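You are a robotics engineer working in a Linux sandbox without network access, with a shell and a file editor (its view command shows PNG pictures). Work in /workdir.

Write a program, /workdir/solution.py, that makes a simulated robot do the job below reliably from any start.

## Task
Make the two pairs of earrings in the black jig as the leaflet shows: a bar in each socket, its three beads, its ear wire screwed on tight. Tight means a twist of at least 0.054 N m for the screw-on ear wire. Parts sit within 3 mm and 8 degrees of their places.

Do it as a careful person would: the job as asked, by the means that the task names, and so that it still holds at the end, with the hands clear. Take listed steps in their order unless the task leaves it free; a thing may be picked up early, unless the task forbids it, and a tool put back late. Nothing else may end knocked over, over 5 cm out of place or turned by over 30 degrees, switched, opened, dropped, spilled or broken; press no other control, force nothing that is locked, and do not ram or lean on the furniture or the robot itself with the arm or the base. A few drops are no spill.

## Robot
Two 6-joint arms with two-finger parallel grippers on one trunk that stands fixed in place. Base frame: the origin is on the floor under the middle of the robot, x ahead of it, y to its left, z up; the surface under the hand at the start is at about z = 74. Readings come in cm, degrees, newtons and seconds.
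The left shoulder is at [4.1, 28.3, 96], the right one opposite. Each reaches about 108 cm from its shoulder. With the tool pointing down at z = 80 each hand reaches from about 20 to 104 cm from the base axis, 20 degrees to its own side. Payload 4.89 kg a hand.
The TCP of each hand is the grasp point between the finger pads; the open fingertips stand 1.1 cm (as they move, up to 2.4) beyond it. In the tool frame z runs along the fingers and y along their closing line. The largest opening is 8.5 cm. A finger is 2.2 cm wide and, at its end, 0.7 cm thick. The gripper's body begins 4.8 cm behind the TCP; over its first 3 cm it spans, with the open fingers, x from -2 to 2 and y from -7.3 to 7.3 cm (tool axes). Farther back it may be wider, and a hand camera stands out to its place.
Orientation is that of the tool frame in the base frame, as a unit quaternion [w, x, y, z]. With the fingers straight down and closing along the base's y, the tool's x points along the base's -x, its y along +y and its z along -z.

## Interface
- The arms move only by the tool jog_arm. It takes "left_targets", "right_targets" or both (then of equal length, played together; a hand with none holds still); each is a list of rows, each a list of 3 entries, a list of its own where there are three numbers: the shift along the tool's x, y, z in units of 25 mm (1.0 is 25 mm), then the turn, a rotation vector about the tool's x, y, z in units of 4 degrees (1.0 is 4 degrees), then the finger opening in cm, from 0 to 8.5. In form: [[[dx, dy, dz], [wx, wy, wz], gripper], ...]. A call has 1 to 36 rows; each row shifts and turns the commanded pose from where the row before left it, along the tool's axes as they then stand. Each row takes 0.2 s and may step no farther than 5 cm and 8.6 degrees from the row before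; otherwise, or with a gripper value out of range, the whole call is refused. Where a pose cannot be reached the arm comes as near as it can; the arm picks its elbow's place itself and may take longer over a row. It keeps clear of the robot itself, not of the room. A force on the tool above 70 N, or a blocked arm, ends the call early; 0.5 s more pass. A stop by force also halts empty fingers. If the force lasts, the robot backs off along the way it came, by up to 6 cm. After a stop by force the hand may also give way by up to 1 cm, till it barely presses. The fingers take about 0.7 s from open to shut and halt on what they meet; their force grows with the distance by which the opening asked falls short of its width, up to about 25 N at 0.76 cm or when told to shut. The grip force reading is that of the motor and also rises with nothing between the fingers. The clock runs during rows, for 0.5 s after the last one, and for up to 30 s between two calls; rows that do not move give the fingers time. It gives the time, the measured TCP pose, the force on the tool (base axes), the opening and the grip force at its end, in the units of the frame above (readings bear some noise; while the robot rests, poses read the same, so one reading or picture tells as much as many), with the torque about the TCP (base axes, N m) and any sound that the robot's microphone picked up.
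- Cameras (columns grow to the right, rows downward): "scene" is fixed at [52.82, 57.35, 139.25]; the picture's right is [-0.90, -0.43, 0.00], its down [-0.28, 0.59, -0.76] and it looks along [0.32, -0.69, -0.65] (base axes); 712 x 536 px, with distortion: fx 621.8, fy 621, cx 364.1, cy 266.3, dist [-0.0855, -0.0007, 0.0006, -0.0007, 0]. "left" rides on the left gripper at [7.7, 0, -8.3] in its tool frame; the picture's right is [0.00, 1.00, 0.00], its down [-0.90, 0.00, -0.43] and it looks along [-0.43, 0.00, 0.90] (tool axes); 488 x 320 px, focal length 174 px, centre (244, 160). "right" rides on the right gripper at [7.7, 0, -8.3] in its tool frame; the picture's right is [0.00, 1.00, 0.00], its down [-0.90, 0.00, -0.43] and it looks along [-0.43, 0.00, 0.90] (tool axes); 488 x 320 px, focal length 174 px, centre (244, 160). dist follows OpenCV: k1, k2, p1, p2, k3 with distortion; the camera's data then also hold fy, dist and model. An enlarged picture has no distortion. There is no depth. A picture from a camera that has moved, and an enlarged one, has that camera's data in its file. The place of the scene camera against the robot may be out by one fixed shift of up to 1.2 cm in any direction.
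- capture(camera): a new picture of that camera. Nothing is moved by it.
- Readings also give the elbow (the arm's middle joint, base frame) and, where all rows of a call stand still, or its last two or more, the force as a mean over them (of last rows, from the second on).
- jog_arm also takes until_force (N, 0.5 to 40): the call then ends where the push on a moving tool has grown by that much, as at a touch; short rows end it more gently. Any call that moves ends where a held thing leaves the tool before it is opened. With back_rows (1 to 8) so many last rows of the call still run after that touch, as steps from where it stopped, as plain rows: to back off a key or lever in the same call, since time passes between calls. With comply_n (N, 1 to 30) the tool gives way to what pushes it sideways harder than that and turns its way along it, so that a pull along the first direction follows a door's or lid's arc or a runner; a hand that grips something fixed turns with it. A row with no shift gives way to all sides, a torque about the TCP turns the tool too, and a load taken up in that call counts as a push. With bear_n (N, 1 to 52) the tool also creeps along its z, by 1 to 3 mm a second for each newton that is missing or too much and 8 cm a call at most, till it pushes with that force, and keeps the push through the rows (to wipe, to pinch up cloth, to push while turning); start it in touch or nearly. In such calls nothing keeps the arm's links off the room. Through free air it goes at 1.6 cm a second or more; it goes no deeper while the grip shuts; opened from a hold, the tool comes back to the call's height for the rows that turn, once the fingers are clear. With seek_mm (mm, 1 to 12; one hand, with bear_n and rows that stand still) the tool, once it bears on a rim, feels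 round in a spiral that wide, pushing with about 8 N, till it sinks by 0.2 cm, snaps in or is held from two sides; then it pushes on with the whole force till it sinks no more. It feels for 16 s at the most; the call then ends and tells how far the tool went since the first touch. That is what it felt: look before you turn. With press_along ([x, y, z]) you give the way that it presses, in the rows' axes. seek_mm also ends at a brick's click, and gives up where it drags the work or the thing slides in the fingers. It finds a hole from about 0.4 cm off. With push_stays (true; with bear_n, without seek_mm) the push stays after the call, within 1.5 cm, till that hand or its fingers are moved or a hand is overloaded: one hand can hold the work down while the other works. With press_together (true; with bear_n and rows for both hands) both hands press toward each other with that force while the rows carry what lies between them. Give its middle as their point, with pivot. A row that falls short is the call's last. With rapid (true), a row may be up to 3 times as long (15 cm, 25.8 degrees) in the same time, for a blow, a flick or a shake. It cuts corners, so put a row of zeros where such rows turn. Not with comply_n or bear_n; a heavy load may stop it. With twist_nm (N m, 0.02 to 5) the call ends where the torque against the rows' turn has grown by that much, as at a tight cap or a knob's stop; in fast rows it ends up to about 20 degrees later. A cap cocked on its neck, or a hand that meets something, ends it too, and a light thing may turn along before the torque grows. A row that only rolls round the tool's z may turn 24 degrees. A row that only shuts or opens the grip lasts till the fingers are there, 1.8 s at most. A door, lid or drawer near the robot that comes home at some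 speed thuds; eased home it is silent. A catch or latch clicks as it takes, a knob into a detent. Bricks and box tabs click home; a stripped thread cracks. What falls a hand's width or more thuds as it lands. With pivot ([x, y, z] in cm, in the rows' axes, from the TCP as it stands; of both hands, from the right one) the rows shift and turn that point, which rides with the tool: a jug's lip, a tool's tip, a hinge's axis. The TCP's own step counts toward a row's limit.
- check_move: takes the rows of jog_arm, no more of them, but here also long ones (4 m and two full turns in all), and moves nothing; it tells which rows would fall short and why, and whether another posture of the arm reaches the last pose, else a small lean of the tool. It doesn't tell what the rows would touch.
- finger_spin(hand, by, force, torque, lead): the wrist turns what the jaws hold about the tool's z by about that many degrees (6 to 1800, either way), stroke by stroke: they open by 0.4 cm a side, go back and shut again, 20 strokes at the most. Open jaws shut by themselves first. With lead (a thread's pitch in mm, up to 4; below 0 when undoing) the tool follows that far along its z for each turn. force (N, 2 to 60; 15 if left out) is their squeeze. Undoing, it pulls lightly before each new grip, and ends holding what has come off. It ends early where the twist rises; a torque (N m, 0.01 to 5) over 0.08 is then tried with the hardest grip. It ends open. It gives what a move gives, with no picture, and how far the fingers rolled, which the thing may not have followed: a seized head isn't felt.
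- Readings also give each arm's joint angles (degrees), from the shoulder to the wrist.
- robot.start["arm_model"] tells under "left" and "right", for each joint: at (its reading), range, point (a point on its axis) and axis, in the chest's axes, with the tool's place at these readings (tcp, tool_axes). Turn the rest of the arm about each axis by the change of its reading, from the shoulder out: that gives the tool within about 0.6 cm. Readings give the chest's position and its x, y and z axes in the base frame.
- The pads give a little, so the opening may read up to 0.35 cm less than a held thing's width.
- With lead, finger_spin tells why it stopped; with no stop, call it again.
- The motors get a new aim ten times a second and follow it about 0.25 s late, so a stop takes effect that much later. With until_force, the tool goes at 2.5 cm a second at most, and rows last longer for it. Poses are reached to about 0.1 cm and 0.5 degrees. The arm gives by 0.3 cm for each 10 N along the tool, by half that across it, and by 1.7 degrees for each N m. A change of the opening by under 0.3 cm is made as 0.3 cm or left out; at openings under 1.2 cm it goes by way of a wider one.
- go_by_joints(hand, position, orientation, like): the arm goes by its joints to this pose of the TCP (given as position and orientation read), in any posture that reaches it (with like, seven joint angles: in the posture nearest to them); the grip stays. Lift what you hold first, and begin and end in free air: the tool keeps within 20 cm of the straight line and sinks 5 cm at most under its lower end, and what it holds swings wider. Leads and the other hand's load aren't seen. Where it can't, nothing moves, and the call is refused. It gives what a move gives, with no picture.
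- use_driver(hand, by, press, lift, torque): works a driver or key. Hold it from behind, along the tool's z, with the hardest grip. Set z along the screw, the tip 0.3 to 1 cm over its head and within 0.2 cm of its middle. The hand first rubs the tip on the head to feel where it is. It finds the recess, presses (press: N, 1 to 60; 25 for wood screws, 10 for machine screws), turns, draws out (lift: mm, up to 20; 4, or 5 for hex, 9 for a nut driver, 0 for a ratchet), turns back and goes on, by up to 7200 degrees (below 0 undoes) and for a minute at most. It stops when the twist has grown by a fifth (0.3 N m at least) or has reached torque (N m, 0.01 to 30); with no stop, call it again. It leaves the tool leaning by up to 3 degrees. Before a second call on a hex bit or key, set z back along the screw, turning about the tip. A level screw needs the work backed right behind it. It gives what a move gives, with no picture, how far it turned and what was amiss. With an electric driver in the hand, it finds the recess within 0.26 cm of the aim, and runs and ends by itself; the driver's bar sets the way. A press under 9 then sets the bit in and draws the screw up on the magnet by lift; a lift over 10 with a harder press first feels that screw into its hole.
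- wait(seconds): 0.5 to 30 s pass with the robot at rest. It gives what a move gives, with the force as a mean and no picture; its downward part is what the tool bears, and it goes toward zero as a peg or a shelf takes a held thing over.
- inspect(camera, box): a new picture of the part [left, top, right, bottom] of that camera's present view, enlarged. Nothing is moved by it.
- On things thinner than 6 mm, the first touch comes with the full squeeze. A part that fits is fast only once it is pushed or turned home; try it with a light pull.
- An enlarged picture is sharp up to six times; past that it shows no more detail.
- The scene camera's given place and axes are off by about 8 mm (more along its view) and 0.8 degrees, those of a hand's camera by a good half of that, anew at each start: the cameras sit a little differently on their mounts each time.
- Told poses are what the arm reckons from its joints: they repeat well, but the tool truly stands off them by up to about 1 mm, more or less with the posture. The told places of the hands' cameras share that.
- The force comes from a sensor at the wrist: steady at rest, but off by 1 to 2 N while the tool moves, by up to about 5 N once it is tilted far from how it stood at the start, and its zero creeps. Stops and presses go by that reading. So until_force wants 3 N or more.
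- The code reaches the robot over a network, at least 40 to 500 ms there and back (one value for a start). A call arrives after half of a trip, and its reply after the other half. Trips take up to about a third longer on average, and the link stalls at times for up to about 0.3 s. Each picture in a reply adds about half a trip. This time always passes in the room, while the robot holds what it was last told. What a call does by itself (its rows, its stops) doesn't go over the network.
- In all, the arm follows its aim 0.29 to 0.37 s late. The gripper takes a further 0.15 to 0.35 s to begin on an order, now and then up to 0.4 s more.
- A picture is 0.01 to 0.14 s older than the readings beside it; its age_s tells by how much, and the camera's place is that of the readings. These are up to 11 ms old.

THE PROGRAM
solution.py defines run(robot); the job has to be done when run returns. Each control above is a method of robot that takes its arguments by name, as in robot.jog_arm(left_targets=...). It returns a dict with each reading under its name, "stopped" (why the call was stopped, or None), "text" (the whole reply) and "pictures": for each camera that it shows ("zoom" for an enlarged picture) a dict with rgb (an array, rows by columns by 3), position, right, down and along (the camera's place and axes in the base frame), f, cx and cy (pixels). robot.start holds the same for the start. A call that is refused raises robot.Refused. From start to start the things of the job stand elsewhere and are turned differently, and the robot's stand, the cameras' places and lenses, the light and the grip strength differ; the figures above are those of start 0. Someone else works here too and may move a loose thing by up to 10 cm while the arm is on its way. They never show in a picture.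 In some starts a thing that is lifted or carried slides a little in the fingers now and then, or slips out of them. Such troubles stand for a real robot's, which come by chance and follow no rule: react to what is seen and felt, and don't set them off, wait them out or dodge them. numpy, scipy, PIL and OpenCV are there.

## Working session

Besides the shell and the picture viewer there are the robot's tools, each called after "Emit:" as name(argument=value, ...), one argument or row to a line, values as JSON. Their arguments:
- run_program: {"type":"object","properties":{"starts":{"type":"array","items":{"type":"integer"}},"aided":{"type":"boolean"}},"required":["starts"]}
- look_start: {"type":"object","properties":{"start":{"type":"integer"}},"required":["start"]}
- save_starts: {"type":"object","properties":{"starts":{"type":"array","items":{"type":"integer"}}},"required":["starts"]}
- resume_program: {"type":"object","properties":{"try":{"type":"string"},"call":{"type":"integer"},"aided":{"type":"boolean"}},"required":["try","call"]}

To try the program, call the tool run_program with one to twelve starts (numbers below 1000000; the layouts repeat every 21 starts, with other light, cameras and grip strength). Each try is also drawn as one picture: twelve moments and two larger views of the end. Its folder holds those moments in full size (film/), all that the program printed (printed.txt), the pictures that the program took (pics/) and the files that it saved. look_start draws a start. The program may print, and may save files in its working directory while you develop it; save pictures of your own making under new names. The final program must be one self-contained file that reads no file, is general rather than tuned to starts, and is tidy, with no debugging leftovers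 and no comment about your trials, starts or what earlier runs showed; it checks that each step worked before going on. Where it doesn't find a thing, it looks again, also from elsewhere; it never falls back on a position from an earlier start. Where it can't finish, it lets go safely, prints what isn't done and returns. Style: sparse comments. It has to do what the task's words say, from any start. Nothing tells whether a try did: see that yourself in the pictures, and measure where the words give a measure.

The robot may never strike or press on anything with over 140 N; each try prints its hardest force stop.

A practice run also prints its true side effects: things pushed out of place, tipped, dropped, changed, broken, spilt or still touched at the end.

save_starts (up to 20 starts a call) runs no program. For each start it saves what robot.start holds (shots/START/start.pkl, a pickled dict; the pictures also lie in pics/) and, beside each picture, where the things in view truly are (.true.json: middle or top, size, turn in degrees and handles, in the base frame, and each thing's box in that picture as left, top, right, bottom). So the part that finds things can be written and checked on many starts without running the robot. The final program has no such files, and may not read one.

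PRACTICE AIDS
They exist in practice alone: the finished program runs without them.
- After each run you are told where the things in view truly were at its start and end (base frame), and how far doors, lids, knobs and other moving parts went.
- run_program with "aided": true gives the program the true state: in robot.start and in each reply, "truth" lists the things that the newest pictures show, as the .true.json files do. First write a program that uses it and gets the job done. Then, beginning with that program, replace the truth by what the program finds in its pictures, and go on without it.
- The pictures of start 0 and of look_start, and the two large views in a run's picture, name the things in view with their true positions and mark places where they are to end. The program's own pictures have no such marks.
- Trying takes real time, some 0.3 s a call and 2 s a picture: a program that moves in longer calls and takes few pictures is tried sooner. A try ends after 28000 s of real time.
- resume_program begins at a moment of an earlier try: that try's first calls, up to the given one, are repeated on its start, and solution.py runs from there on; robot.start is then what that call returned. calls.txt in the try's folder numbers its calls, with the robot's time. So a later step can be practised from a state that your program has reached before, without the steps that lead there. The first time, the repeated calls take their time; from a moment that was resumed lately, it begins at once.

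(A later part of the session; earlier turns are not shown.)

```bash
cd /workdir; cat src/c_jig.py src/d_shapes.py src/e_fit.py
```

```text
def search_jig(view):
    """Looks for a pink and a teal stripe on a dark bar; gives a score and the jig."""
    cell, z = .25, TABLE_HEIGHT + 2.1
    x, y = np.meshgrid(np.arange(35, 125, cell), np.arange(-60, 60, cell), indexing='ij')
    grid = np.stack([x, y, 0 * x + z], -1)
    pixels = view.pixel(grid)
    seen = view.shows(pixels)
    image = sample(view.image, pixels)
    r, g, b = np.moveaxis(image / (image.max(-1, keepdims=True) + 25), -1, 0)
    pink, teal = (blur(np.clip(tint, 0, .25) * seen, .8)
                  for tint in (np.minimum(r - g, 2 * (b - g) + .15), np.minimum(g - r, 2 * (b - r))))
    light = blur(np.log(image.mean(-1) + 20), 1.5)

    def at(field, yaw, *spots):
        shifts = Frame(yaw=yaw).place([(*s, 0) for s in spots]) / cell
        return np.array([cv2.warpAffine(field, np.float32([[1, 0, -dy], [0, 1, -dx]]), field.shape[::-1])
                         for dx, dy, _ in shifts])

    best = (0, None)
    for yaw in range(-180, 180, 5):
        stripes = [at(f, yaw, *[(-2.05, s * t) for t in (1.4, 3.4, 5.4, 7.4)]).mean(0)
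                   - at(f, yaw, (-4.2, s * 4.4), (0, s * 4.4), (-2.05, -s * 4.4)).max(0) for f, s in ((pink, 1), (teal, -1))]
        dark = (at(light, yaw, (5.5, 6), (5.5, -6), (-6, 6), (-6, -6)).mean(0)
                - at(light, yaw, (1.7, 0), (1.7, 4.4), (1.7, -4.4), (1.7, 8), (1.7, -8)).mean(0))
        score = np.sqrt(np.maximum(stripes[0], 0) * np.maximum(stripes[1], 0)) * np.clip(dark * 2 + .2, 0, 1)
        i = np.unravel_index(score.argmax(), score.shape)
        if score[i] > best[0]:
            best = (score[i], Frame(grid[i] + .36 * UP, yaw))
    return best


def jig_edges():
    """Points on the rims of the rings and stripes, their tangents, and the colour that falls off outward."""
    a = np.arange(0, 360, 10.)
    edges = [(1.054 * heading(a) + [0, y, 0], heading(a + 90), (1, 0, 0)) for y in SOCKETS]
    for y0, y1, colour in ((.8, 8, (1, 0, 0)), (-8, -.8, (0, 1, 0))):
        corners = np.array([[-2.49, y0, -.36], [-1.6, y0, -.36], [-1.6, y1, -.36], [-2.49, y1, -.36]])
        for a, b, count in zip(corners, np.roll(corners, -1, 0), (4, 16, 4, 16)):
            edges.append((np.linspace(a, b, count + 2)[1:-1], np.tile(unit(b - a), (count, 1)), colour))
    return (np.vstack([e[0] for e in edges]), np.vstack([e[1] for e in edges]),
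            np.vstack([np.tile(e[2], (len(e[0]), 1)) for e in edges]).astype(np.float32))


def snap(profiles, offsets, reach):
    """The place and height of each profile's best peak near its middle."""
    k = np.clip(np.argmax(profiles * np.exp(-.5 * (offsets / reach) ** 2), 1), 1, len(offsets) - 2)
    a, b, c = (profiles[np.arange(len(k)), k + d] for d in (-1, 0, 1))
    return offsets[k] + np.clip(.5 * (a - c) / np.minimum(a - 2 * b + c, -1e-6), -1, 1) * (offsets[1] - offsets[0]), b


def fit_jig(views, fix, free_mount):
    """Fits the jig, and the camera's mount too if free; gives both and the share of edges that agree."""
    points, tangents, colours = jig_edges()
    x = np.r_[np.zeros(4), fix]
    slack = np.r_[.1, .1, 1 if free_mount else 30, .01, np.full(6, 1 if free_mount else 1e3)]
    prior = x.copy()
    for stage, reach in enumerate((4, 4, 3, 2, 2)):
        now, found = Frame(x[:3], x[3]), []
        for view in views:
            u = view.correct(x[4:]).pixel(now.place(points))
            n = unit(view.pixel(now.place(points + .01 * tangents)) - u)[:, ::-1] * [-1, 1]
            m = np.flatnonzero(view.shows(u, 6))
            u, n = u[m], n[m]

            def fall(at):
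                return ((sample(view.image, at - .5 * n) - sample(view.image, at + .5 * n)) * colours[m]).sum(-1)

            if stage == 0:
                shifts = np.mgrid[-36:37:1.5, -36:37:1.5].reshape(2, -1).T
                u = u + shifts[np.sqrt(np.maximum(fall(u + shifts[:, None]), 0)).sum(1).argmax()]
            offsets = np.arange(-reach - .5, reach + .6, .5)
            d, height = snap(fall(u + offsets[:, None, None] * n).T, offsets, reach)
            good = height > 2.5
            found.append((m[good], (u + d[:, None] * n)[good], n[good], len(m)))

        def misfit(x):
            placed = Frame(x[:3], x[3]).place(points)
            return np.concatenate([((view.correct(x[4:]).pixel(placed[m]) - u) * n).sum(1)
                                   for view, (m, u, n, _) in zip(views, found)] + [(x - prior) * slack])

        x = least_squares(misfit, x, loss='soft_l1', f_scale=.5).x
    agree = (abs(misfit(x)[:-10]) < 1).sum() / max(sum(f[3] for f in found), 50)
    return Frame(x[:3], x[3]), x[4:], agree


def ring(radius, z, sides=24, phase=0):
    return radius * heading(phase + np.arange(sides) * 360 / sides) + z * UP


def loop(radius, z, sides=16, facing=UP):
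    points = ring(radius, z, sides)
    return np.vstack([points, points[:1]]), facing, 0


def chain(a, b, radius, spacing):
    """Balls (x, y, z, radius) along a line."""
    points = np.linspace(a, b, int(norm(np.subtract(a, b)) / spacing) + 2)
    return np.c_[points, np.full(len(points), radius)]


def attitudes(tilts, yaws, spins):
    return [turn([0, 0, yaw]) @ turn([0, tilt, 0]) @ turn([0, 0, spin]) for tilt, yaw, spin in product(tilts, yaws, spins)]


class Shape:
    """A part's edges: the outlines and creases of convex bodies, and lines (points, side they show from, offset)."""

    def __init__(self, bodies, lines=(), crease=16):
        edges = [(a, b, np.array([side, side]), True, offset) for line, side, offset in lines for a, b in zip(line, line[1:])]
        for body in map(np.vstack, bodies):
            hull = ConvexHull(body)
            for i, beside in enumerate(hull.neighbors):
                for j in beside[beside > i]:
                    normals = hull.equations[[i, j], :3]
                    if angle(*normals) > 1:
                        edges.append((*body[np.intersect1d(*hull.simplices[[i, j]])], normals, angle(*normals) > crease, 0))
        rows = []
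        for a, b, *rest in edges:
            count = max(round(norm(b - a) / .13), 1)
            rows += [(a + (k + .5) / count * (b - a), (b - a) / count, *rest) for k in range(count)]
        self.points, self.steps, self.normals, self.sharp, self.offsets = map(np.array, zip(*rows))

    def height(self, R):
        """How far its centre is above the floor that it rests on."""
        return -(self.points @ R[2]).min()

    def seen(self, view, centre, R):
        """The edges in view: their points, pixels, normals in the picture and lengths."""
        facing = self.normals @ (R.T @ (view.p - centre)) >= (self.normals * self.points[:, None]).sum(-1)
        shown = facing.any(1) & (self.sharp | ~facing.all(1))
        points = self.points[shown] @ R.T + centre
        pixels = view.pixel(points)
        steps = view.pixel(points + self.steps[shown] @ R.T) - pixels
        normals, scale = unit(steps)[:, ::-1] * [-1, 1], view.scale(centre)
        return points, pixels + scale * self.offsets[shown, None] * normals, normals, norm(steps) / scale


@dataclass(eq=False)
class Kind:
    shape: Shape
    balls: np.ndarray
    lying: list
    width: float
    spins: range
    grips: range
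    either_way: bool
    sure: float

    @property
    def standing(self):
        return attitudes([0], [0], self.spins)


HOOK = np.array([(x, 0, z) for x, z in [(0, 1.27), *((.475 - .475 * c, 2.04 + .475 * s) for c, s, _ in heading(
    np.arange(0, 181, 18))), (.89, 1.37), (.95, 1.11), (1.12, .88)]])
BEAD = Kind(
    Shape([[ring(r, s * z, 8, phase) for r, z, phase in ((.8, .235, 0), (.61, .52, 22.5), (.37, .79, 0)) for s in (1, -1)]],
          [loop(.19, s * .79, 8, s * UP) for s in (1, -1)], crease=5),
    np.array([(0, 0, 0, .82)]), attitudes([25, 45, 57, 70, 90], range(0, 360, 8), [0, 22.5]),
    width=1.5, spins=range(0, 45, 6), grips=range(22, 360, 45), either_way=True, sure=.55)
RONDELLE = Kind(
    Shape([[ring(.61, .33), ring(.61, -.33)]], [loop(r, s * z, 16, s * UP) for r, z in ((.255, .39), (.165, .31)) for s in (1, -1)]),
    np.array([(0, 0, 0, .66)]), attitudes([25, 45, 90], range(0, 360, 15), [0]),
    width=1.2, spins=range(1), grips=range(0, 360, 15), either_way=True, sure=.8)
WIRE = Kind(
    Shape([[ring(.6, -.45), ring(.6, .44), ring(.13, .745)]], [(HOOK, np.zeros(3), side * .03) for side in (1, -1)]),
    np.vstack([(0, 0, 0, .72), np.c_[HOOK, np.full(len(HOOK), .08)], (0, 0, 1.65, .08), (.92, 0, 1.7, .08)]),
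    attitudes([66, 78, 90, 100], range(0, 360, 6), [90, -90]),
    width=1.2, spins=range(0, 360, 10), grips=range(0, 360, 180), either_way=False, sure=.63)
BAR = Kind(
    Shape([[ring(.7, -.55, 6), ring(.7, .35, 6), ring(.45, .55, 6)], [ring(.105, .55), ring(.105, 5.05)]]),
    np.vstack([(0, 0, 0, .85), chain((0, 0, 1), (0, 0, 5), .12, .3)]),
    attitudes([90, 97], range(0, 360, 4), [0, 30]),
    width=.2, spins=range(0, 60, 10), grips=range(0, 360, 15), either_way=False, sure=.64)
SOCKET = Shape([], [loop(1.055, 0, 36), loop(.75, 0, 6)])
KINDS = dict(bar=BAR, pink=BEAD, purple=BEAD, teal=BEAD, rondelle=RONDELLE, wire=WIRE)


@dataclass(eq=False)
class Part:
    """A part, in the jig's frame or, while it is held, in the tool's. Till it is seen from close, its turn is a guess."""
    name: str
    centre: np.ndarray
    R: np.ndarray
    seen: bool = False

    @property
    def kind(self):
        return KINDS[self.name]

    def balls(self):
        return np.c_[self.kind.balls[:, :3] @ self.R.T + self.centre, self.kind.balls[:, 3]]

    def into(self, pose):
        return Part(self.name, pose.R.T @ (self.centre - pose.p), pose.R.T @ self.R)

    def out_of(self, pose):
        return Part(self.name, pose.R @ self.centre + pose.p, pose.R @ self.R)


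def edge_field(view, point, width):
    """Each pixel's edge direction as a doubled angle, evened out in strength and spread over width."""
    image = np.log(view.image + 25)
    gx, gy = (cv2.Sobel(image, -1, *axis, scale=1 / 8) for axis in ((1, 0), (0, 1)))
    xx, yy, xy = ((a * b).sum(-1) * view.clear for a, b in ((gx, gx), (gy, gy), (gx, gy)))
    field = np.dstack([xx - yy, 2 * xy]) / (.6 * blur(xx + yy, 2.5) + .4 * (xx + yy) + 1.5e-4)[..., None]
    field[[0, -1]] = field[:, [0, -1]] = 0
    return blur(field, max(width * view.scale(point), .6))


def edge_strength(field, pixels, normals):
    along = sample(field, pixels)
    return along[..., 0] * (normals[:, 0] ** 2 - normals[:, 1] ** 2) + along[..., 1] * 2 * normals[:, 0] * normals[:, 1]


def scan(shape, view, field, centre, R, shifts):
    """The mean edge strength at the best of the shifted places, and that place."""
    _, pixels, normals, lengths = shape.seen(view, centre, R)
    places = centre + shifts @ view.across(centre)
    scores = edge_strength(field, pixels + (view.pixel(places) - view.pixel(centre))[:, None], normals) @ lengths
    return scores.max() / lengths.sum(), places[scores.argmax()]


def settle(shape, views, fields, centres, R, floor, stiffness):
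    """Draws the shape onto the edges, with one turn for all views and a place for each."""
    centres, size = np.array(centres), 3 + 2 * len(views)
    for reach in (.1, .08, .06, .045, .035, .03):
        rows, pulls = [block_diag(stiffness, .3 * np.eye(size - 3))], [np.zeros(size)]
        for k, (view, field) in enumerate(zip(views, fields)):
            if floor is not None:
                centres[k] = view.on_level(view.pixel(centres[k]), floor + shape.height(R))
            points, pixels, normals, lengths = shape.seen(view, centres[k], R)
            offsets = np.linspace(-2, 2, 17) * reach
            probes = pixels + view.scale(centres[k]) * offsets[:, None, None] * normals
            off, strength = snap(edge_strength(field, probes, normals).T, offsets, reach)
            weight = np.sqrt(lengths / (1 + (2 * off / reach) ** 2)) * strength.clip(0, 1)
            push = np.c_[normals, -(normals * (pixels - view.centre)).sum(1) / view.f] @ view.R.T
            row = np.zeros((len(points), size))
            row[:, :3], row[:, 3 + 2 * k:5 + 2 * k] = np.cross(points - centres[k], push), push @ view.across(centres[k]).T
            rows.append(row * weight[:, None])
            pulls.append(off * weight)
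        step = np.linalg.lstsq(np.vstack(rows), np.concatenate(pulls), rcond=None)[0]
        R = turn(np.degrees(step[:3])) @ R
        centres += [shift @ view.across(centre) for view, centre, shift in zip(views, centres, step[3:].reshape(-1, 2))]
    shares = []
    for view, field, centre in zip(views, fields, centres):
        _, pixels, normals, lengths = shape.seen(view, centre, R)
        in_sight = max((sample(view.clear, pixels) * view.shows(pixels, 0)) @ lengths, .6 * lengths.sum())
        shares.append(np.clip(edge_strength(field, pixels, normals) / .4, -1, 1) @ lengths / in_sight)
    return np.mean(shares), centres, R


def disc(radius):
    steps = np.linspace(-radius, radius, 2 * int(radius / .09) + 3)
    return np.array([point for point in product(steps, steps) if norm(point) < 1.05 * radius])


def fit_shape(shape, views, near, radius, turns, slack, floor, stiffness):
    """Finds the shape within radius of near; gives a score, its centre and its turn.

    What the views leave open is taken from near and the floor, which may be out by slack along x, y and z."""
    coarse, fine = ([edge_field(view, near, width) for view in views] for width in (.05, .015))
    wide, narrow = disc(radius), disc(.17)

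    def resting(R):
        return near if floor is None else np.r_[near[:2], floor + shape.height(R)]

    found = sorted(((*scan(shape, views[0], coarse[0], resting(R), R, wide), R) for R in turns), key=lambda f: -f[0])
    better = []
    for _, centre, R in found[:60]:
        if floor is not None:
            centre = views[0].on_level(views[0].pixel(centre), resting(R)[2])
        scores, centres = zip(*(scan(shape, view, field, centre, R, narrow) for view, field in zip(views, coarse)))
        better.append((np.mean(scores), centres, R))
    score, centres, R = max((settle(shape, views, fine, centres, R, floor, stiffness)
                             for _, centres, R in sorted(better, key=lambda f: -f[0])[:8]), key=lambda f: f[0])
    rows = [view.across(centre) / .02 for view, centre in zip(views, centres)] + [np.diag(1 / np.asarray(slack))]
    pulls = [row @ centre for row, centre in zip(rows, [*centres, resting(R)])]
    return score, np.linalg.lstsq(np.vstack(rows), np.concatenate(pulls), rcond=None)[0], R


def fit_part(kind, views, near, radius, slack, floor, expected, others, margin):
    """Fits a part with the expected tilt, unless one of the other turns suits the pictures better by the margin."""
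    axis = expected[0][:, 2]
    found = fit_shape(kind.shape, views, near, radius, expected, slack, floor, 8 * np.eye(3) - 7.85 * np.outer(axis, axis))
    if others:
        other = fit_shape(kind.shape, views, near, radius, others, slack, floor, .15 * np.eye(3))
        if other[0] > found[0] + margin:
            return other
    return found


def floor_at(point):
    x, y = np.asarray(point)[..., 0], np.asarray(point)[..., 1]
    on_tray = (x > TRAY_FRONT) & (x < TRAY_BACK) & (abs(y) < TRAY_SIDE)
    return np.select([(abs(x) < JIG_HALF[0]) & (abs(y) < JIG_HALF[1]), on_tray], [JIG_TOP, TRAY], TABLE)


def spots(view, middle, half):
    """Where something small stands out from the floor near middle, the plainest first."""
    x, y = np.meshgrid(*(m + np.arange(-h - 2, h + 2, .1) for m, h in zip(middle, half)), indexing='ij')
    grid = np.stack([x, y, 0 * x], -1)
    grid[..., 2] = floor_at(grid) + .6
    pixels = view.pixel(grid)
    image = sample(view.image, pixels)
    grounds = [median_filter(image, size, mode='mirror') for size in ((41, 1, 1), (1, 41, 1))]
    odd = np.min([abs(image - ground).sum(-1) / (ground.sum(-1) + 60) for ground in grounds], 0)
    size = blur(np.clip(odd / .15, 0, 1) ** 2 * sample(view.clear, pixels) * view.shows(pixels), 3.5)
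    peaks = (size == maximum_filter(size, 9)) & (size > .27) & (abs(grid[..., :2] - middle[:2]) < half).all(-1)
    return grid[peaks][np.argsort(-size[peaks])]


def colour_at(view, point):
    """The colour of the bead at the point; None if there is no bead."""
    mean = sample(view.image, view.pixel(point + disc(.45) @ view.across(point))).mean(0)
    hue, saturation, _ = cv2.cvtColor(mean[None, None], cv2.COLOR_RGB2HSV)[0, 0]
    return next((name for name in HUES if abs(wrap(hue - HUES[name])) < 30 and saturation > .24), None)
```

```bash
cd /workdir; cat src/f_bench.py src/g_find.py src/h_plan.py
```

```text
def furniture():
    """The tray's rim and pegs, the jig and the room that the leaflet may take, as balls."""
    front, back, side = TRAY_FRONT + .25, TRAY_BACK - .25, TRAY_SIDE - .25
    rim = [(x, y, RIM - .25) for x, y in ((front, -side), (front, side), (back, side), (back, -side))]
    balls = [chain(a, b, .27, .3) for a, b in zip(rim, np.roll(rim, 1, 0))]
    balls += [chain((*peg, TRAY + .2), (*peg, TRAY + .5), .12, 1) for peg in PEGS]
    balls += [chain((x, -9.4, JIG_TOP - .4), (x, 9.4, JIG_TOP - .4), .4, .7) for x in np.linspace(-2.6, 2.6, 6)]
    balls += [np.c_[ring(.85, -.2, 12) + (0, y, 0), np.full(12, .22)] for y in SOCKETS]
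    balls += [chain((14 + h / 2, -29, TABLE + h), (14 + h / 2, 29, TABLE + h), 1.5, 2) for h in range(0, 27, 2)]
    return np.vstack(balls)


def gap(pose, opening, balls, load=None):
    """How near the hand, or the part in it, comes to any of the balls."""
    local = (balls[:, :3] - pose.p) @ pose.R
    near = norm(local - [0, 0, -8]) < 18 + balls[:, 3]
    local, boxes = local[near], hand_boxes(opening)[:, :, None]
    folded = np.c_[local[:, 0], abs(local[:, 1]), local[:, 2]]
    gaps = norm(np.maximum(np.maximum(boxes[:, 0] - folded, folded - boxes[:, 1]), 0))
    if load:
        held = load.balls()[:, None]
        gaps = np.vstack([gaps, norm(local - held[..., :3]) - held[..., 3]])
    return np.min(gaps - balls[near, 3], initial=9)


class Bench:
    """The arms, the parts, and the ways that the hands can take among them."""

    def __init__(self, arms):
        self.arms, self.fixed = arms, furniture()
        self.loose = [Part('bar', np.array([*place, TRAY + .55]), np.eye(3)) for place in HOLDERS]
        self.stacks = [[] for _ in SOCKETS]

    def parts(self):
        return self.loose + sum(self.stacks, [])

    def other(self, arm):
        return self.arms[arm is self.arms[0]]

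    def nearest_arm(self, point):
        return min(self.arms, key=lambda arm: apart(point, arm.base))

    def balls(self, without=()):
        return np.vstack([self.fixed] + [part.balls() for part in self.parts() if part not in without])

    def allows(self, arm, pose):
        """Whether the arm reaches the pose, with its links and its camera clear."""
        _, roll, bend, line = arm.solve(pose)
        camera = pose.p + pose.R @ CAMERA
        return (LEAST_BEND < bend < 148 and abs(roll) < 170 and camera[2] > floor_at(camera) + 2
                and line[:, 2].min() > TABLE + 10 and norm(line[:, None] - self.fixed[::3, :3]).min() > 8)

    def travel(self, arm, goal):
        """Goes up, across and down, as low as is clear."""
        other = self.other(arm)
        balls = np.vstack([self.balls(), chain(other.p - 6 * other.R[:, 2], other.p - 22 * other.R[:, 2], 5, 3)])
        start, goal, opening = arm.pose, arm.solve(goal)[0], max(arm.grip, arm.opening)

        def clear(a, b, margin):
            count = int(max(norm(b.p - a.p), abs(b.yaw - a.yaw) / 8)) + 2
            way = (a.toward(b, s) for s in np.linspace(0, 1, count))
            return all(gap(pose, opening, balls, arm.load) > margin and arm.reaches(pose, 2) for pose in way)

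        leaving, arriving = (min(gap(pose, opening, balls, arm.load) - .1, 1) for pose in (start, goal))
        for rise in (0, 1.5, 3, 5, 7, 9, 12, 15, 18, 22, 26):
            level = min(start.p[2], goal.p[2]) + rise
            a, b = (arm.within_reach(pose.at_height(level)) if level > pose.p[2] else pose for pose in (start, goal))
            if clear(a, b, 1.2) and (a is start or clear(start, a, leaving)) and (b is goal or clear(b, goal, arriving)):
                stops = [pose for pose in (a, b) if pose not in (start, goal)]
                return arm.go(*stops, goal, settle=1, brisk=not arm.load)
        raise Trouble('the hand has no clear way')

    def park(self, arm):
        if norm(arm.p - arm.home.p) > 1:
            self.travel(arm, arm.home)

    def look(self, arm, point, span, distance, yaw, tilt=0, aside=12):
        """A picture of the point from a free pose, in which it lies so many degrees aside of the fingers' way."""
        balls = self.balls()
        for back, extra in product(range(0, 13, 3), range(0, 50, 4)):
            in_tool = CAMERA + (distance + back) * turn([0, -aside, 0]) @ UP
            pose = Pose.holding(point, in_tool, yaw, tilt * heading(yaw) + extra * arm.outward(point))
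            if arm.reaches(pose):
                if self.allows(arm, pose) and gap(pose, arm.grip, balls) > 1.5:
                    self.park(self.other(arm))
                    self.travel(arm, pose)
                    return arm.inspect(point, span)
                distance += .7
        return None


def find_jig(robot):
    """The jig in the base frame, to a centimetre or two."""
    pictures = list(robot.start['pictures'].values())
    for camera in ('scene', 'left', 'right', None):
        score, jig = max((search_jig(View(picture)) for picture in pictures), key=lambda found: found[0])
        if score > .14:
            return jig
        pictures = camera and [robot.capture(camera=camera)['pictures'][camera]]
    raise Trouble('the jig was not found')


def locate_jig(bench, arm):
    for swing in (0, 40, -40):
        view = bench.look(arm, np.zeros(3), 34, 27, bearing(-arm.base) + swing, 8)
        if view:
            found, _, agree = fit_jig([view], arm.fix, False)
            if agree > .6:
                return arm.adopt(found)
    raise Trouble('the jig was not recognised from close')


def calibrate(bench, arm):
    """Learns how the hand's camera sits on its mount, from views of the jig all round."""
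    locate_jig(bench, arm)
    views = []
    for _ in range(2):
        for distance, swing, tilt in ((19, 45, 0), (23, 95, 5), (20, 20, 35), (17, 0, 15), (20, -45, 15), (23, -95, 5), (24, 0, 0)):
            views.append(bench.look(arm, np.zeros(3), 21, distance, bearing(-arm.base) + swing, tilt))
        found, fix, agree = fit_jig([view for view in views if view], arm.fix, True)
        if agree > .7 and sum(map(bool, views)) >= 4:
            arm.fix = fix
            arm.adopt(found)
            note('cal', arm.name, arm.jig.origin, round(arm.jig.yaw, 2), fix, round(agree, 2), origin=arm.jig.origin, yaw=arm.jig.yaw, fix=fix)  #DBG
            return
    raise Trouble('the hand camera could not be calibrated')


def upright(R):
    return turn([0, 0, bearing(R[:, 0])])


def examine(bench, near, guess=None):
    """Looks from above and aslant; gives the part that lies there, or None."""
    arm = bench.nearest_arm(near)
    ahead = bearing(arm.outward(near))
    floors = set(floor_at(near + ring(.8, 0, 4)))
    for yaw in (ahead + np.clip(arm.pose.yaw - ahead, -50, 50), ahead + 90):
        views = [bench.look(arm, near, 6 if guess in HUES else 11, 17, yaw, 0, aside) for aside in (3, 28)]
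        views, doubt = [view for view in views if view], 0
        if not views:
            continue
        colour = colour_at(views[0], near)
        for name in [colour] if colour else sorted(SILVER, key=lambda name: name != guess):
            kind = KINDS[name]
            score, centre, R = max((fit_part(kind, views, near, .8 if colour else 1.4, (9, 9, .06), floor, kind.standing, kind.lying, .09)
                                    for floor in floors), key=lambda found: found[0])
            note('  ex', name, round(score, 2), centre, round(angle(R[:, 2], UP)), quiet=True)  #DBG
            if score > kind.sure:
                return Part(name, centre, R @ turn([180 * (kind.either_way and R[2, 2] < 0), 0, 0]), True)
            doubt = max(doubt, score / kind.sure)
        if doubt < .75:
            break
    return None


def missing(bench):
    wanted = [name for names, _ in STEPS for name in names]
    for part in bench.parts():
        if part.name in wanted:
            wanted.remove(part.name)
    return wanted


def survey(bench, near=None, thorough=False):
    """Looks over the tray and the table round it, from near outward, till no part is missing."""
    inner = [(x, y) for k, y in enumerate((-28, -9.3, 9.3, 28)) for x in (6, -6, -19)[::(-1) ** k]]
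    outer = [(x, y) for y in (-46, 46) for x in (6, -6, -19)] + [(-32, y) for y in (28, 9.3, -9.3, -28)]
    if near is not None:
        inner.sort(key=lambda cell: apart(near[:2], cell))
    rounds = [(inner, 0)] + [(outer, 0), (inner, 150), (inner, -70)] * thorough
    for cell, yaw in ((np.array([*cell, TRAY]), yaw) for cells, yaw in rounds for cell in cells):
        if not missing(bench):
            return
        arm = bench.nearest_arm(cell)
        view = bench.look(arm, cell, 40 if yaw else 32, 25, yaw, 0, 10)
        if view is None:
            continue
        for part in bench.parts():
            if part not in bench.loose or part.kind is BAR:
                view.hide(part.kind.shape.points @ part.R.T + part.centre, 8)
        for y in SOCKETS:
            view.hide(np.vstack([ring(1.1, 0), ring(1.1, JIG_TOP)]) + (0, y, 0), 2)
        for place in spots(view, cell, (7.5, 10.3)):
            known = np.vstack([(0, 0, 99, 0)] + [part.balls() for part in bench.loose])
            beyond = place[0] > TRAY_BACK + 1.5 and abs(place[1]) < 27
            fixed = (abs(place[:2]) < (3.5, 10.2)).all() and not thorough or min(apart(HOLDERS, place[:2])) < 1.5
            if beyond or fixed or (norm(known[:, :3] - place) - known[:, 3]).min() < .6:
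                continue
            colour = colour_at(view, place)
            if colour:
                part = Part(colour, place + .2 * UP, np.eye(3))
            else:
                part = examine(bench, place) if thorough or set(SILVER) & set(missing(bench)) else None
            note('spot', place[:2], colour, part and part.name, quiet=True)  #DBG
            if part and all(apart(part.centre, other.centre) > .7 for other in bench.loose):
                bench.loose.append(part)


def leaning(point, in_tool, yaw, tilt):
    return Pose.holding(point, in_tool, yaw, tilt * heading(yaw))


def top_up(held):
    """A held bead with the end that faces the hand counted as its top."""
    return Part(held.name, held.centre, held.R @ turn([180 * (held.kind.either_way and held.R[2, 2] > 0), 0, 0]))


def erecting(held, point, yaw):
    """The pose in which the held part stands upright at the point."""
    axis = Pose(point, yaw).R @ held.R[:, 2]
    return Pose.holding(point, held.centre, yaw, unit(axis * [1, 1, 0]) * angle(axis, UP))


def place_of(step, socket):
    return np.array([0, SOCKETS[socket], STEPS[step][1]])


def slide(step):
    """How far a part goes down from where it meets the socket, or the bar's tip."""
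    return (.55 if step == 0 else BAR_TIP + KINDS[STEPS[step][0][0]].shape.height(np.eye(3))) - STEPS[step][1]


def crowding(room):
    return 5 * max(.55 - room, 0)


def placing(bench, arm, held, socket, near_yaw=None):
    """The best pose in which the held part sits in its place, as (cost, pose); None if there is none."""
    step, held = len(bench.stacks[socket]), top_up(held)
    seat, balls = place_of(step, socket), bench.balls(bench.stacks[socket])
    level = erecting(held, seat, 0)
    if norm(level.lean) > 58:
        return None
    # The bar's hexagon has to match the socket's, and the first bead's flats face along the row for the hand that will hold it.
    phase, period = ((0, 60), (22.5, 45), (0, 15))[min(step, 2)]
    first = phase - bearing(held.out_of(level).R[:, 0])
    best = None
    for yaw in first + np.arange(0, 360, period):
        pose = erecting(held, seat, yaw)
        if bench.allows(arm, pose) and arm.reaches(pose.moved((slide(step) + .9) * UP), LEAST_BEND - 3):
            pose, roll, bend, _ = arm.solve(pose)
            room = gap(pose, held.kind.width + 1.4, balls)
            cost = crowding(room) + abs(roll) / 400 + max(20 - bend, 0) / 15 + (norm(level.lean) / 45) ** 2 + max(-level.lean[0], 0) / 90
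            cost += 0 if near_yaw is None else abs(pose.yaw - near_yaw) / 20
            if room > .2 and (best is None or cost < best[0]):
                best = cost, pose
    return best


@dataclass
class Grasp:
    cost: float
    arm: Arm
    pose: Pose
    opening: float
    seat: Pose = None


def grasps(bench, part):
    """The ways to take a part with the fingers square to its axis, as (least cost, Grasp), the handiest first."""
    axis, width = part.R[:, 2], part.kind.width
    erect = axis[2] > .96
    yaws = bearing(part.R[:, 0]) + np.array(part.kind.grips) if erect else bearing(axis) + np.array([0, 180])
    point = part.centre + (3 if erect else 1.7) * axis * (part.kind is BAR)
    floor = floor_at(part.centre)
    floor += np.clip(part.centre[2] - part.kind.shape.height(part.R) - floor, -.15, .15)
    ways = []
    for tilt, edge, depth in product((0, 6, 12, 20, 28, 36, 45, 52), (0, .5, .8), (.6, .45, .32, .2, .08)):
        lean = np.radians(tilt)
        low = point[2] - floor - depth * np.cos(lean) - (1.1 - edge) * np.sin(lean)
        if low > .13 and (erect or depth > .15):
            cost = (tilt / 45) ** 2 + tilt / 90 + .9 * edge + .3 / (depth + .1) * (.6 - depth)
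            ways += [(cost + .3 * (side > 0 < tilt), side * tilt, (side * edge, 0, FINGERTIP - depth))
                     for side in ((1, -1) if tilt or edge else (1,))]
    balls, own = bench.balls([part]), part.balls()[1:] if part.kind is WIRE else np.zeros((0, 4))
    balls = balls[apart(balls[:, :3], part.centre) < 26]
    for least, tilt, in_tool in sorted(ways):
        for arm, yaw in product(bench.arms, yaws):
            pose = leaning(point, in_tool, yaw, tilt)
            if not arm.reaches(pose.moved(hover_height(part) * UP), LEAST_BEND - 3) or gap(pose, width, own) < .05:
                continue
            room, opening = max((min(gap(pose, width + slack, balls), slack / 1.8), width + slack) for slack in (1.3, .9, .5))
            if room > .06 and bench.allows(arm, pose):
                pose, roll, bend, _ = arm.solve(pose)
                cost = least + crowding(room) + abs(roll) / 400 + max(20 - bend, 0) / 15 + apart(point, arm.base) / 40 - 1.2
                yield least, Grasp(cost, arm, pose, max(opening, 1.3))


def hover_height(part):
    return 3.6 if part.kind in (BAR, WIRE) and part.R[2, 2] > .9 else 2.6


def plan(bench, part, socket, tried):
    """The best grasp from which the part can go straight to its place, or else any that can lay it elsewhere."""
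    direct, any_way, known = None, None, {}
    for least, grasp in grasps(bench, part):
        if direct and least + .3 > direct.cost:
            break
        grasp.cost += 2 * sum(apart(grasp.pose.p, old.p) < 1.5 and abs(wrap(grasp.pose.yaw - old.yaw, 180)) < 20 for old in tried)
        if any_way is None or grasp.cost < any_way.cost:
            any_way = grasp
        if direct and grasp.cost > direct.cost:
            continue
        held = part.into(grasp.pose)
        key = grasp.arm, *np.round(top_up(held).R[:, 2], 1), part.kind is BAR and round(bearing(held.R[:, 0]) % 60 / 4)
        if key not in known:
            known[key] = placing(bench, grasp.arm, held, socket)
        if known[key] and (direct is None or grasp.cost + known[key][0] < direct.cost):
            direct = Grasp(grasp.cost + known[key][0], grasp.arm, grasp.pose, grasp.opening, known[key][1])
    return direct or any_way


def laying(bench, arm, held, tilt):
    """A pose that lays the held part on a free patch of the tray, its top toward the robot."""
    balls = bench.balls()
    toward_robot = bearing(bench.arms[0].base + bench.arms[1].base)
    options = []
    for x, y, yaw in product((-7, -9.5, -12), np.arange(-9, 10, 3), range(0, 360, 20)):
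        part = held.out_of(leaning((x, y, 0), held.centre, yaw, tilt))
        part.centre[2] = TRAY + part.kind.shape.height(part.R)
        pose = leaning(part.centre, held.centre, yaw, tilt)
        if bench.allows(arm, pose):
            room = min(gap(pose, 3, balls) + 1.5, (apart(balls[:, :3], part.centre) - balls[:, 3]).min(), 4.5)
            astray = abs(wrap(bearing(part.R[:, 2]) - toward_robot)) / 60 * (part.R[2, 2] < .9)
            options.append((room - astray - abs(arm.solve(pose)[1]) / 200 - abs(y) / 30, pose))
    if not options:
        raise Trouble('there is nowhere to lay the part')
    return max(options, key=lambda option: option[0])[1]
```

```bash
cd /workdir; cat src/i_handle.py src/j_screw.py src/k_run.py
```

```text
def near_turns(part):
    """The part's own turn, and those that a slight roll about its axis would give."""
    rolls = range(-20, 21, 10) if part.kind in (WIRE, BAR) else range(-18, 25, 6) if part.kind is BEAD else [0]
    return [part.R @ turn([0, 0, roll]) for roll in rolls]


def span(part):
    """The middle and the width of a picture that shows the whole part."""
    return part.centre + part.R[:, 2] * {BAR: 1.5, WIRE: 1}.get(part.kind, 0), 8 if part.kind in (BAR, WIRE) else 5.5


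def recheck(arm, part, turns=None, others=(), radius=.4, view=None):
    """Looks at a part where it should be; gives a score and the part as seen."""
    view = view or arm.inspect(*span(part))
    score, centre, R = fit_part(part.kind, [view], part.centre, radius, (.12, .12, .06), None, turns or near_turns(part), others, .06)
    note('  re', part.name, round(score, 2), centre - part.centre, round(angle(R[:, 2], part.R[:, 2])), part=(part.name, part.centre, part.R), found=(centre, R), quiet=True)  #DBG
    return score, Part(part.name, centre, R, True)


def holds(arm):
    return arm.opening > .55 * arm.load.kind.width


def review_load(arm):
    """Sees how the part lies in the fingers, where it may have been cocked or have slid; tells whether it is there."""
    part = arm.load.out_of(arm.pose)
    cocks = (-10, 0, 10) if part.kind in (RONDELLE, BEAD) else (0,)
    others = [turn(arm.R @ [cock, pitch, 0]) @ R for cock, pitch, R in product(cocks, range(-32, 33, 8), near_turns(part))]
    score, seen = recheck(arm, part, others=others, radius=.9)
    note('held', round(score, 2), seen.into(arm.pose).centre - arm.load.centre, np.degrees(seen.into(arm.pose).R[:2, 2] - arm.load.R[:2, 2]), quiet=True)  #DBG
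    if score > .42:
        arm.load = seen.into(arm.pose)
    return score > .42


def pick(bench, part, grasp):
    arm = grasp.arm
    bench.park(bench.other(arm))
    arm.grip = grasp.opening
    bench.travel(arm, grasp.pose.moved(hover_height(part) * UP))
    score, seen = recheck(arm, part)
    part.seen = False
    if score < .8 * part.kind.sure:
        raise Trouble(f'the {part.name} is not where it was')
    goal, part.centre = grasp.pose.moved(seen.centre - part.centre), seen.centre
    arm.go(goal.moved(1.4 * UP), settle=1)
    arm.trim(goal.p + 1.4 * UP)
    if arm.feel((goal.p[2] - arm.p[2]) * UP, step=.25):
        blocked = arm.p[2] > goal.p[2] + .3
        arm.shift((hover_height(part) if blocked else .12) * UP)
        if blocked:
            raise Trouble(f'a finger met something on its way to the {part.name}')
    arm.set_grip(0)
    note('grip', part.name, arm.name, arm.opening, arm.p - goal.p, quiet=True)  #DBG
    if not .7 * part.kind.width - .03 < arm.opening < part.kind.width + .22:
        arm.set_grip(grasp.opening)
        arm.shift(hover_height(part) * UP)
        raise Trouble(f'the fingers did not close on the {part.name}')
    bench.loose.remove(part)
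    arm.load = part.into(arm.pose)
    arm.load.centre[1] = 0
    arm.go(arm.pose.moved(hover_height(part) * UP))


def let_go(arm):
    """Opens, draws back along the fingers, and gives the part as it was left."""
    part, arm.load = arm.load.out_of(arm.pose), None
    arm.set_grip(part.kind.width + (1.6 if part.kind is WIRE else 1.3))
    back = arm.pose.moved(-1.5 * arm.R[:, 2])
    top = max(part.balls()[:, 2].max(), BAR_TIP if (abs(part.centre[:2]) < JIG_HALF).all() else TABLE)
    arm.go(back, arm.within_reach(back.at_height(max(back.p[2] + .5, top + FINGERTIP + .7))), settle=1)
    return part


def lay_down(bench, arm, tilt):
    pose = laying(bench, arm, arm.load, tilt)
    bench.travel(arm, pose.moved(2.5 * UP))
    arm.shift(-1.5 * UP)
    arm.feel(-1.5 * UP)
    bench.loose.append(let_go(arm))


def sight_target(bench, arm, socket):
    """A score, and how far from its due place this camera sees the socket or the top of its stack."""
    stack, mouth = bench.stacks[socket], np.array([0, SOCKETS[socket], 0])
    if stack:
        score, seen = recheck(arm, stack[-1])
        return score, seen.centre - stack[-1].centre
    score, centre, _ = fit_shape(SOCKET, [arm.inspect(mouth, 5.5)], mouth, .4, [np.eye(3)], (.12, .12, .06), None, 8 * np.eye(3))
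    note('  socket', round(score, 2), centre - mouth, quiet=True)  #DBG
    return score, centre - mouth


def push_home(arm, seat, way):
    """Lowers the held part gently, and more firmly once it is on the bar; tells whether it may be let go."""
    touched = arm.feel(-1.1 * UP, 4, .08)
    for force, step in ((7, .25), (14, .1)):
        short = arm.p[2] - seat.p[2]
        note('  push', touched, round(short, 2), arm.force, quiet=True)  #DBG
        if .3 < short < way - .35:
            touched = arm.feel(-(short + .5) * UP, force, step)
    short = arm.p[2] - seat.p[2]
    note('push', arm.load.name, touched, round(short, 2), (arm.p - seat.p)[:2], arm.force, quiet=touched and abs(short) < .2)  #DBG
    if not holds(arm):
        raise Trouble('the part left the fingers')
    if touched and abs(short) < min(way / 2, .3):
        return True
    if short > way - .35:
        return False
    place = arm.load.out_of(seat).centre
    return review_load(arm) and apart(arm.load.out_of(arm.pose).centre, place) < .3


def insert(bench, arm, socket, seat):
    """Takes the held part to its place and pushes it home; tells whether it went there."""
    step = len(bench.stacks[socket])
    way = slide(step)
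    for ahead, aside in ((0, 0), (1, 0), (-1, 0), (0, 1), (0, -1), (1.7, 0), (-1.7, 0)):
        if apart(arm.p, seat.p) < 1 and arm.p[2] < seat.p[2] + way + 1:
            arm.shift((seat.p[2] + way + .9 - arm.p[2]) * UP)
        else:
            bench.travel(arm, seat.moved((way + .9) * UP))
        found = review_load(arm) and placing(bench, arm, arm.load, socket, arm.pose.yaw)
        score, offset = sight_target(bench, arm, socket)
        if score < .4 or not found:
            return False
        seat = found[1].moved(offset)
        nudge = (.07 if step == 0 else .12) * (ahead * heading(seat.yaw) + aside * heading(seat.yaw + 90))
        start = seat.moved(nudge + (way + .3) * UP)
        if angle(start.R[:, 2], arm.R[:, 2]) > 4:
            arm.go(start.moved(.6 * UP))
        arm.go(start, settle=1)
        arm.trim(start.p)
        if push_home(arm, seat, way):
            part = let_go(arm)
            bench.stacks[socket].append(Part(part.name, place_of(step, socket), upright(part.R)))
            return True
    arm.shift((seat.p[2] + way + .9 - arm.p[2]) * UP)
    return False


def confirm(bench, arm, socket):
    """Checks that the stack's top part sits in its place, from another side too if in doubt; else takes it off the list."""
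    top = bench.stacks[socket][-1]
    askew = attitudes([10, 20], range(0, 360, 45), top.kind.spins[::2]) if top.kind is BAR else ()
    for yaw in (None, 0, 60, -60):
        view = arm.inspect(*span(top)) if yaw is None else bench.look(arm, *span(top), 17, yaw, 25, 10)
        if view:
            score, seen = recheck(arm, top, top.kind.standing, askew, view=view)
            if score > .78 * top.kind.sure and norm(seen.centre - top.centre) < .25 and seen.R[2, 2] > .99:
                top.R = upright(seen.R)
                return True
    bench.stacks[socket].pop()
    return False


def supply(bench, name, socket):
    """A loose part of that name, seen from close."""
    place = np.array([0, SOCKETS[socket], 0])
    for _ in range(8):
        if name not in [part.name for part in bench.loose]:
            survey(bench, place, thorough=True)
        choice = [part for part in bench.loose if part.name == name]
        if not choice:
            break
        part = min(choice, key=lambda part: norm(part.centre - place - (0, 3 * place[1], 0)))
        if part.seen:
            return part
        found = examine(bench, part.centre, name)
        bench.loose.remove(part)
        if found:
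            bench.loose = [other for other in bench.loose if apart(found.centre, other.centre) > .7] + [found]
        if not found or found.name != name:
            note('not there', name, part.centre)  #DBG
            survey(bench, part.centre)
    raise LookupError(f'no {name} is to be found')


def add_part(bench, socket):
    name, tried = STEPS[len(bench.stacks[socket])][0][socket], []
    for _ in range(8):
        part = supply(bench, name, socket)
        grasp = plan(bench, part, socket, tried)
        if grasp is None:
            raise LookupError(f'the {name} cannot be grasped')
        arm, tilt = grasp.arm, grasp.pose.lean @ heading(grasp.pose.yaw)
        note('plan', name, socket, arm.name, part.centre, f'lies {angle(part.R[:, 2], UP):.0f} tilt {tilt:.0f}', part.into(grasp.pose).centre, grasp.opening, f'{grasp.cost:.1f}', grasp.seat and (round(grasp.seat.yaw), round(norm(grasp.seat.lean))), 't', arm.reply['time_s'], quiet=bool(grasp.seat))  #DBG
        try:
            pick(bench, part, grasp)
            if grasp.seat and insert(bench, arm, socket, grasp.seat):
                if confirm(bench, arm, socket):
                    return
                raise Trouble(f'the {name} did not stay in its place')
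            note('LAY DOWN', name, socket)  #DBG
            lay_down(bench, arm, tilt)
        except Trouble:
            note('TROUBLE', name, socket, _tb.format_exc().splitlines()[-1], arm.reply['stopped'], arm.opening)  #DBG
            tried.append(grasp.pose)
            if arm.load:
                arm.set_grip(0)
                if holds(arm):
                    lay_down(bench, arm, tilt)
            arm.load = None
            survey(bench, arm.p)
    raise LookupError(f'the {name} would not go into its place')


def bracing(socket):
    return leaning((0, SOCKETS[socket], STEPS[1][1]), (.2, 0, 1.8), 0, 57)


def turning(socket, yaw, lean=(0, 0, 0)):
    return Pose.holding((0, SOCKETS[socket], STEPS[4][1]), (0, 0, FINGERTIP - .5), yaw, lean)


def roles(bench, socket):
    """The arm that turns the ear wire, the lean that it needs to reach it, and the arm that holds the bar."""
    options = []
    for arm, lean in product(bench.arms, np.arange(0, 6, .5)):
        pose = turning(socket, bearing(-arm.base), lean * arm.outward(np.array([0, SOCKETS[socket], 0])))
        if arm.reaches(pose, LEAST_BEND) and bench.allows(bench.other(arm), bracing(socket)):
            options.append((lean - min(arm.solve(pose)[2], 40) / 100 + (arm.base[0] < bench.other(arm).base[0] - 30), arm, pose.lean))
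    if not options:
        raise LookupError('the arms do not reach the earring')
    _, arm, lean = min(options, key=lambda option: option[0])
    return arm, lean, bench.other(arm)


def brace(bench, arm, socket):
    """Takes the first bead by its flats: it is fast on the bar, which the socket alone would not hold."""
    pose, bead = bracing(socket), bench.stacks[socket][1]
    arm.grip = 3
    bench.travel(arm, pose.moved([-3.5, 0, 1]))
    score, seen = recheck(arm, bead)
    if score < .35:
        raise Trouble('the first bead is not in its place')
    pose = arm.solve(pose.moved(seen.centre - bead.centre))[0]
    arm.go(pose.moved([-1.5, 0, 0]), pose, settle=1)
    arm.trim(pose.p)
    arm.set_grip(0)
    note('brace', arm.name, arm.opening, arm.force, quiet=True)  #DBG
    if not 1.3 < arm.opening < 1.7:
        raise Trouble('the fingers did not close on the first bead')


def rolling(arm, by, rate):
    count = int(np.ceil(abs(by) / rate))
    return [((0, 0, 0), (0, 0, by / count), arm.grip)] * count


def screw(arm):
    """Turns the ear wire in half turns, which keep its hook between the pads; gives the twist that it ends with."""
    def run(rows):
        if not arm.jog(rows):
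            raise Trouble('the hand was stopped while screwing')

    idle, twist = [], 0
    for _ in range(26):
        idle.append(arm.twist)
        arm.grip, turned = 0, 0
        rows = arm.still()
        while turned < 180:
            by, rate = (180, 20) if twist < .02 else (60, 10) if twist < .055 else (30, 6)
            by = min(by, 180 - turned)
            run(rows + rolling(arm, by, rate) + arm.still(2))
            rows, turned = [], turned + by
            twist = np.mean(idle) - arm.twist
            note('  twist', len(idle), turned, round(twist, 3), arm.opening, arm.force, quiet=True)  #DBG
            if not 1 < arm.opening < 1.35:
                raise Trouble('the fingers are not on the cap')
            if twist > TIGHT:
                run(arm.still(2))
                twist = (twist + np.mean(idle) - arm.twist) / 2
                if twist > TIGHT:
                    note('tight', len(idle), turned, round(twist, 3), 'yaw', round(arm.pose.yaw), 't', arm.reply['time_s'])  #DBG
                    return twist
        arm.grip = 2.7
        run(arm.still() + rolling(arm, -180, 23) + arm.still())
    raise Trouble('the ear wire does not get tight')


def tighten(bench, socket):
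    arm, lean, helper = roles(bench, socket)
    wire = bench.stacks[socket][-1]
    if norm(arm.p - arm.home.p) > 1 and arm.p[2] < 11:
        bench.park(arm)
    try:
        brace(bench, helper, socket)
        arm.grip = 2.7

        def start_pose():
            poses = [arm.solve(turning(socket, bearing(wire.R[:, 0]) + half, lean)) for half in (0, 180)]
            return max(poses, key=lambda found: found[1] - 360 * (found[1] > 178))[0]

        bench.travel(arm, arm.within_reach(start_pose().moved(5 * UP)))
        score, seen = recheck(arm, wire, WIRE.standing)
        if score < .42:
            raise Trouble('the ear wire is not on its bar')
        wire.R = upright(seen.R)
        pose = start_pose().moved((seen.centre - wire.centre) * [1, 1, 0])
        arm.go(arm.within_reach(pose.moved(3.4 * UP)), pose.moved(1.2 * UP), settle=1)
        arm.trim(pose.p + 1.2 * UP)
        if arm.feel(-1.2 * UP, step=.3):
            raise Trouble('a finger met the ear wire')
        hook = bearing(wire.R[:, 0]) - arm.pose.yaw
        try:
            screw(arm)
        finally:
            note('hook', round(bearing(wire.R[:, 0])), '->', round(wrap(arm.pose.yaw + hook)))  #DBG
            wire.R = turn([0, 0, arm.pose.yaw + hook])
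    finally:
        if arm.p[2] < 9:
            arm.set_grip(2.7)
            arm.go(arm.within_reach(arm.pose.moved(6 * UP)))
        if apart(helper.p, wire.centre) < 3:
            helper.set_grip(3)
            helper.go(helper.pose.moved([-3.5, 0, 1]))


def add_wire(bench, socket):
    for _ in range(4):
        if len(bench.stacks[socket]) < len(STEPS):
            add_part(bench, socket)
        try:
            return tighten(bench, socket)
        except Trouble:
            note('TROUBLE tighten', socket, _tb.format_exc()[-120:])  #DBG
            confirm(bench, bench.nearest_arm(np.zeros(3)), socket)
    raise LookupError('the ear wire could not be tightened')


def withdraw(bench):
    """Lays down what is still held and takes both hands clear."""
    for arm in sorted(bench.arms, key=lambda arm: -arm.p[2]):
        try:
            if arm.load:
                lay_down(bench, arm, 0)
            bench.park(arm)
        except (Trouble, arm.robot.Refused):
            arm.set_grip(3)
            arm.shift(-8 * arm.R[:, 2], until_force=10)


def run(robot):
    jobs, bench = list(product(range(len(STEPS)), range(len(SOCKETS)))), None
    jobs = [job for job in jobs if job[1] in ONLY]  #DBG
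    try:
        jig = find_jig(robot)
        bench = Bench([Arm(robot, name, jig) for name in ('left', 'right')])
        for arm in bench.arms:
            arm.grip = 3
        for arm in bench.arms:
            calibrate(bench, arm)
        survey(bench)
        note('survey', 'missing', missing(bench), 't', bench.arms[0].reply['time_s'])  #DBG
        while jobs:
            step, socket = jobs[0]
            (add_wire if STEPS[step][0][socket] == 'wire' else add_part)(bench, socket)
            jobs.pop(0)
    except (Trouble, LookupError, robot.Refused) as trouble:
        note(_tb.format_exc()[-700:])  #DBG
        print(f'Stopped because {trouble}. Not done:',
              ', '.join(f'{STEPS[step][0][socket]} (step {step + 1}, socket {socket + 1})' for step, socket in jobs))
    if bench:
        withdraw(bench)
```

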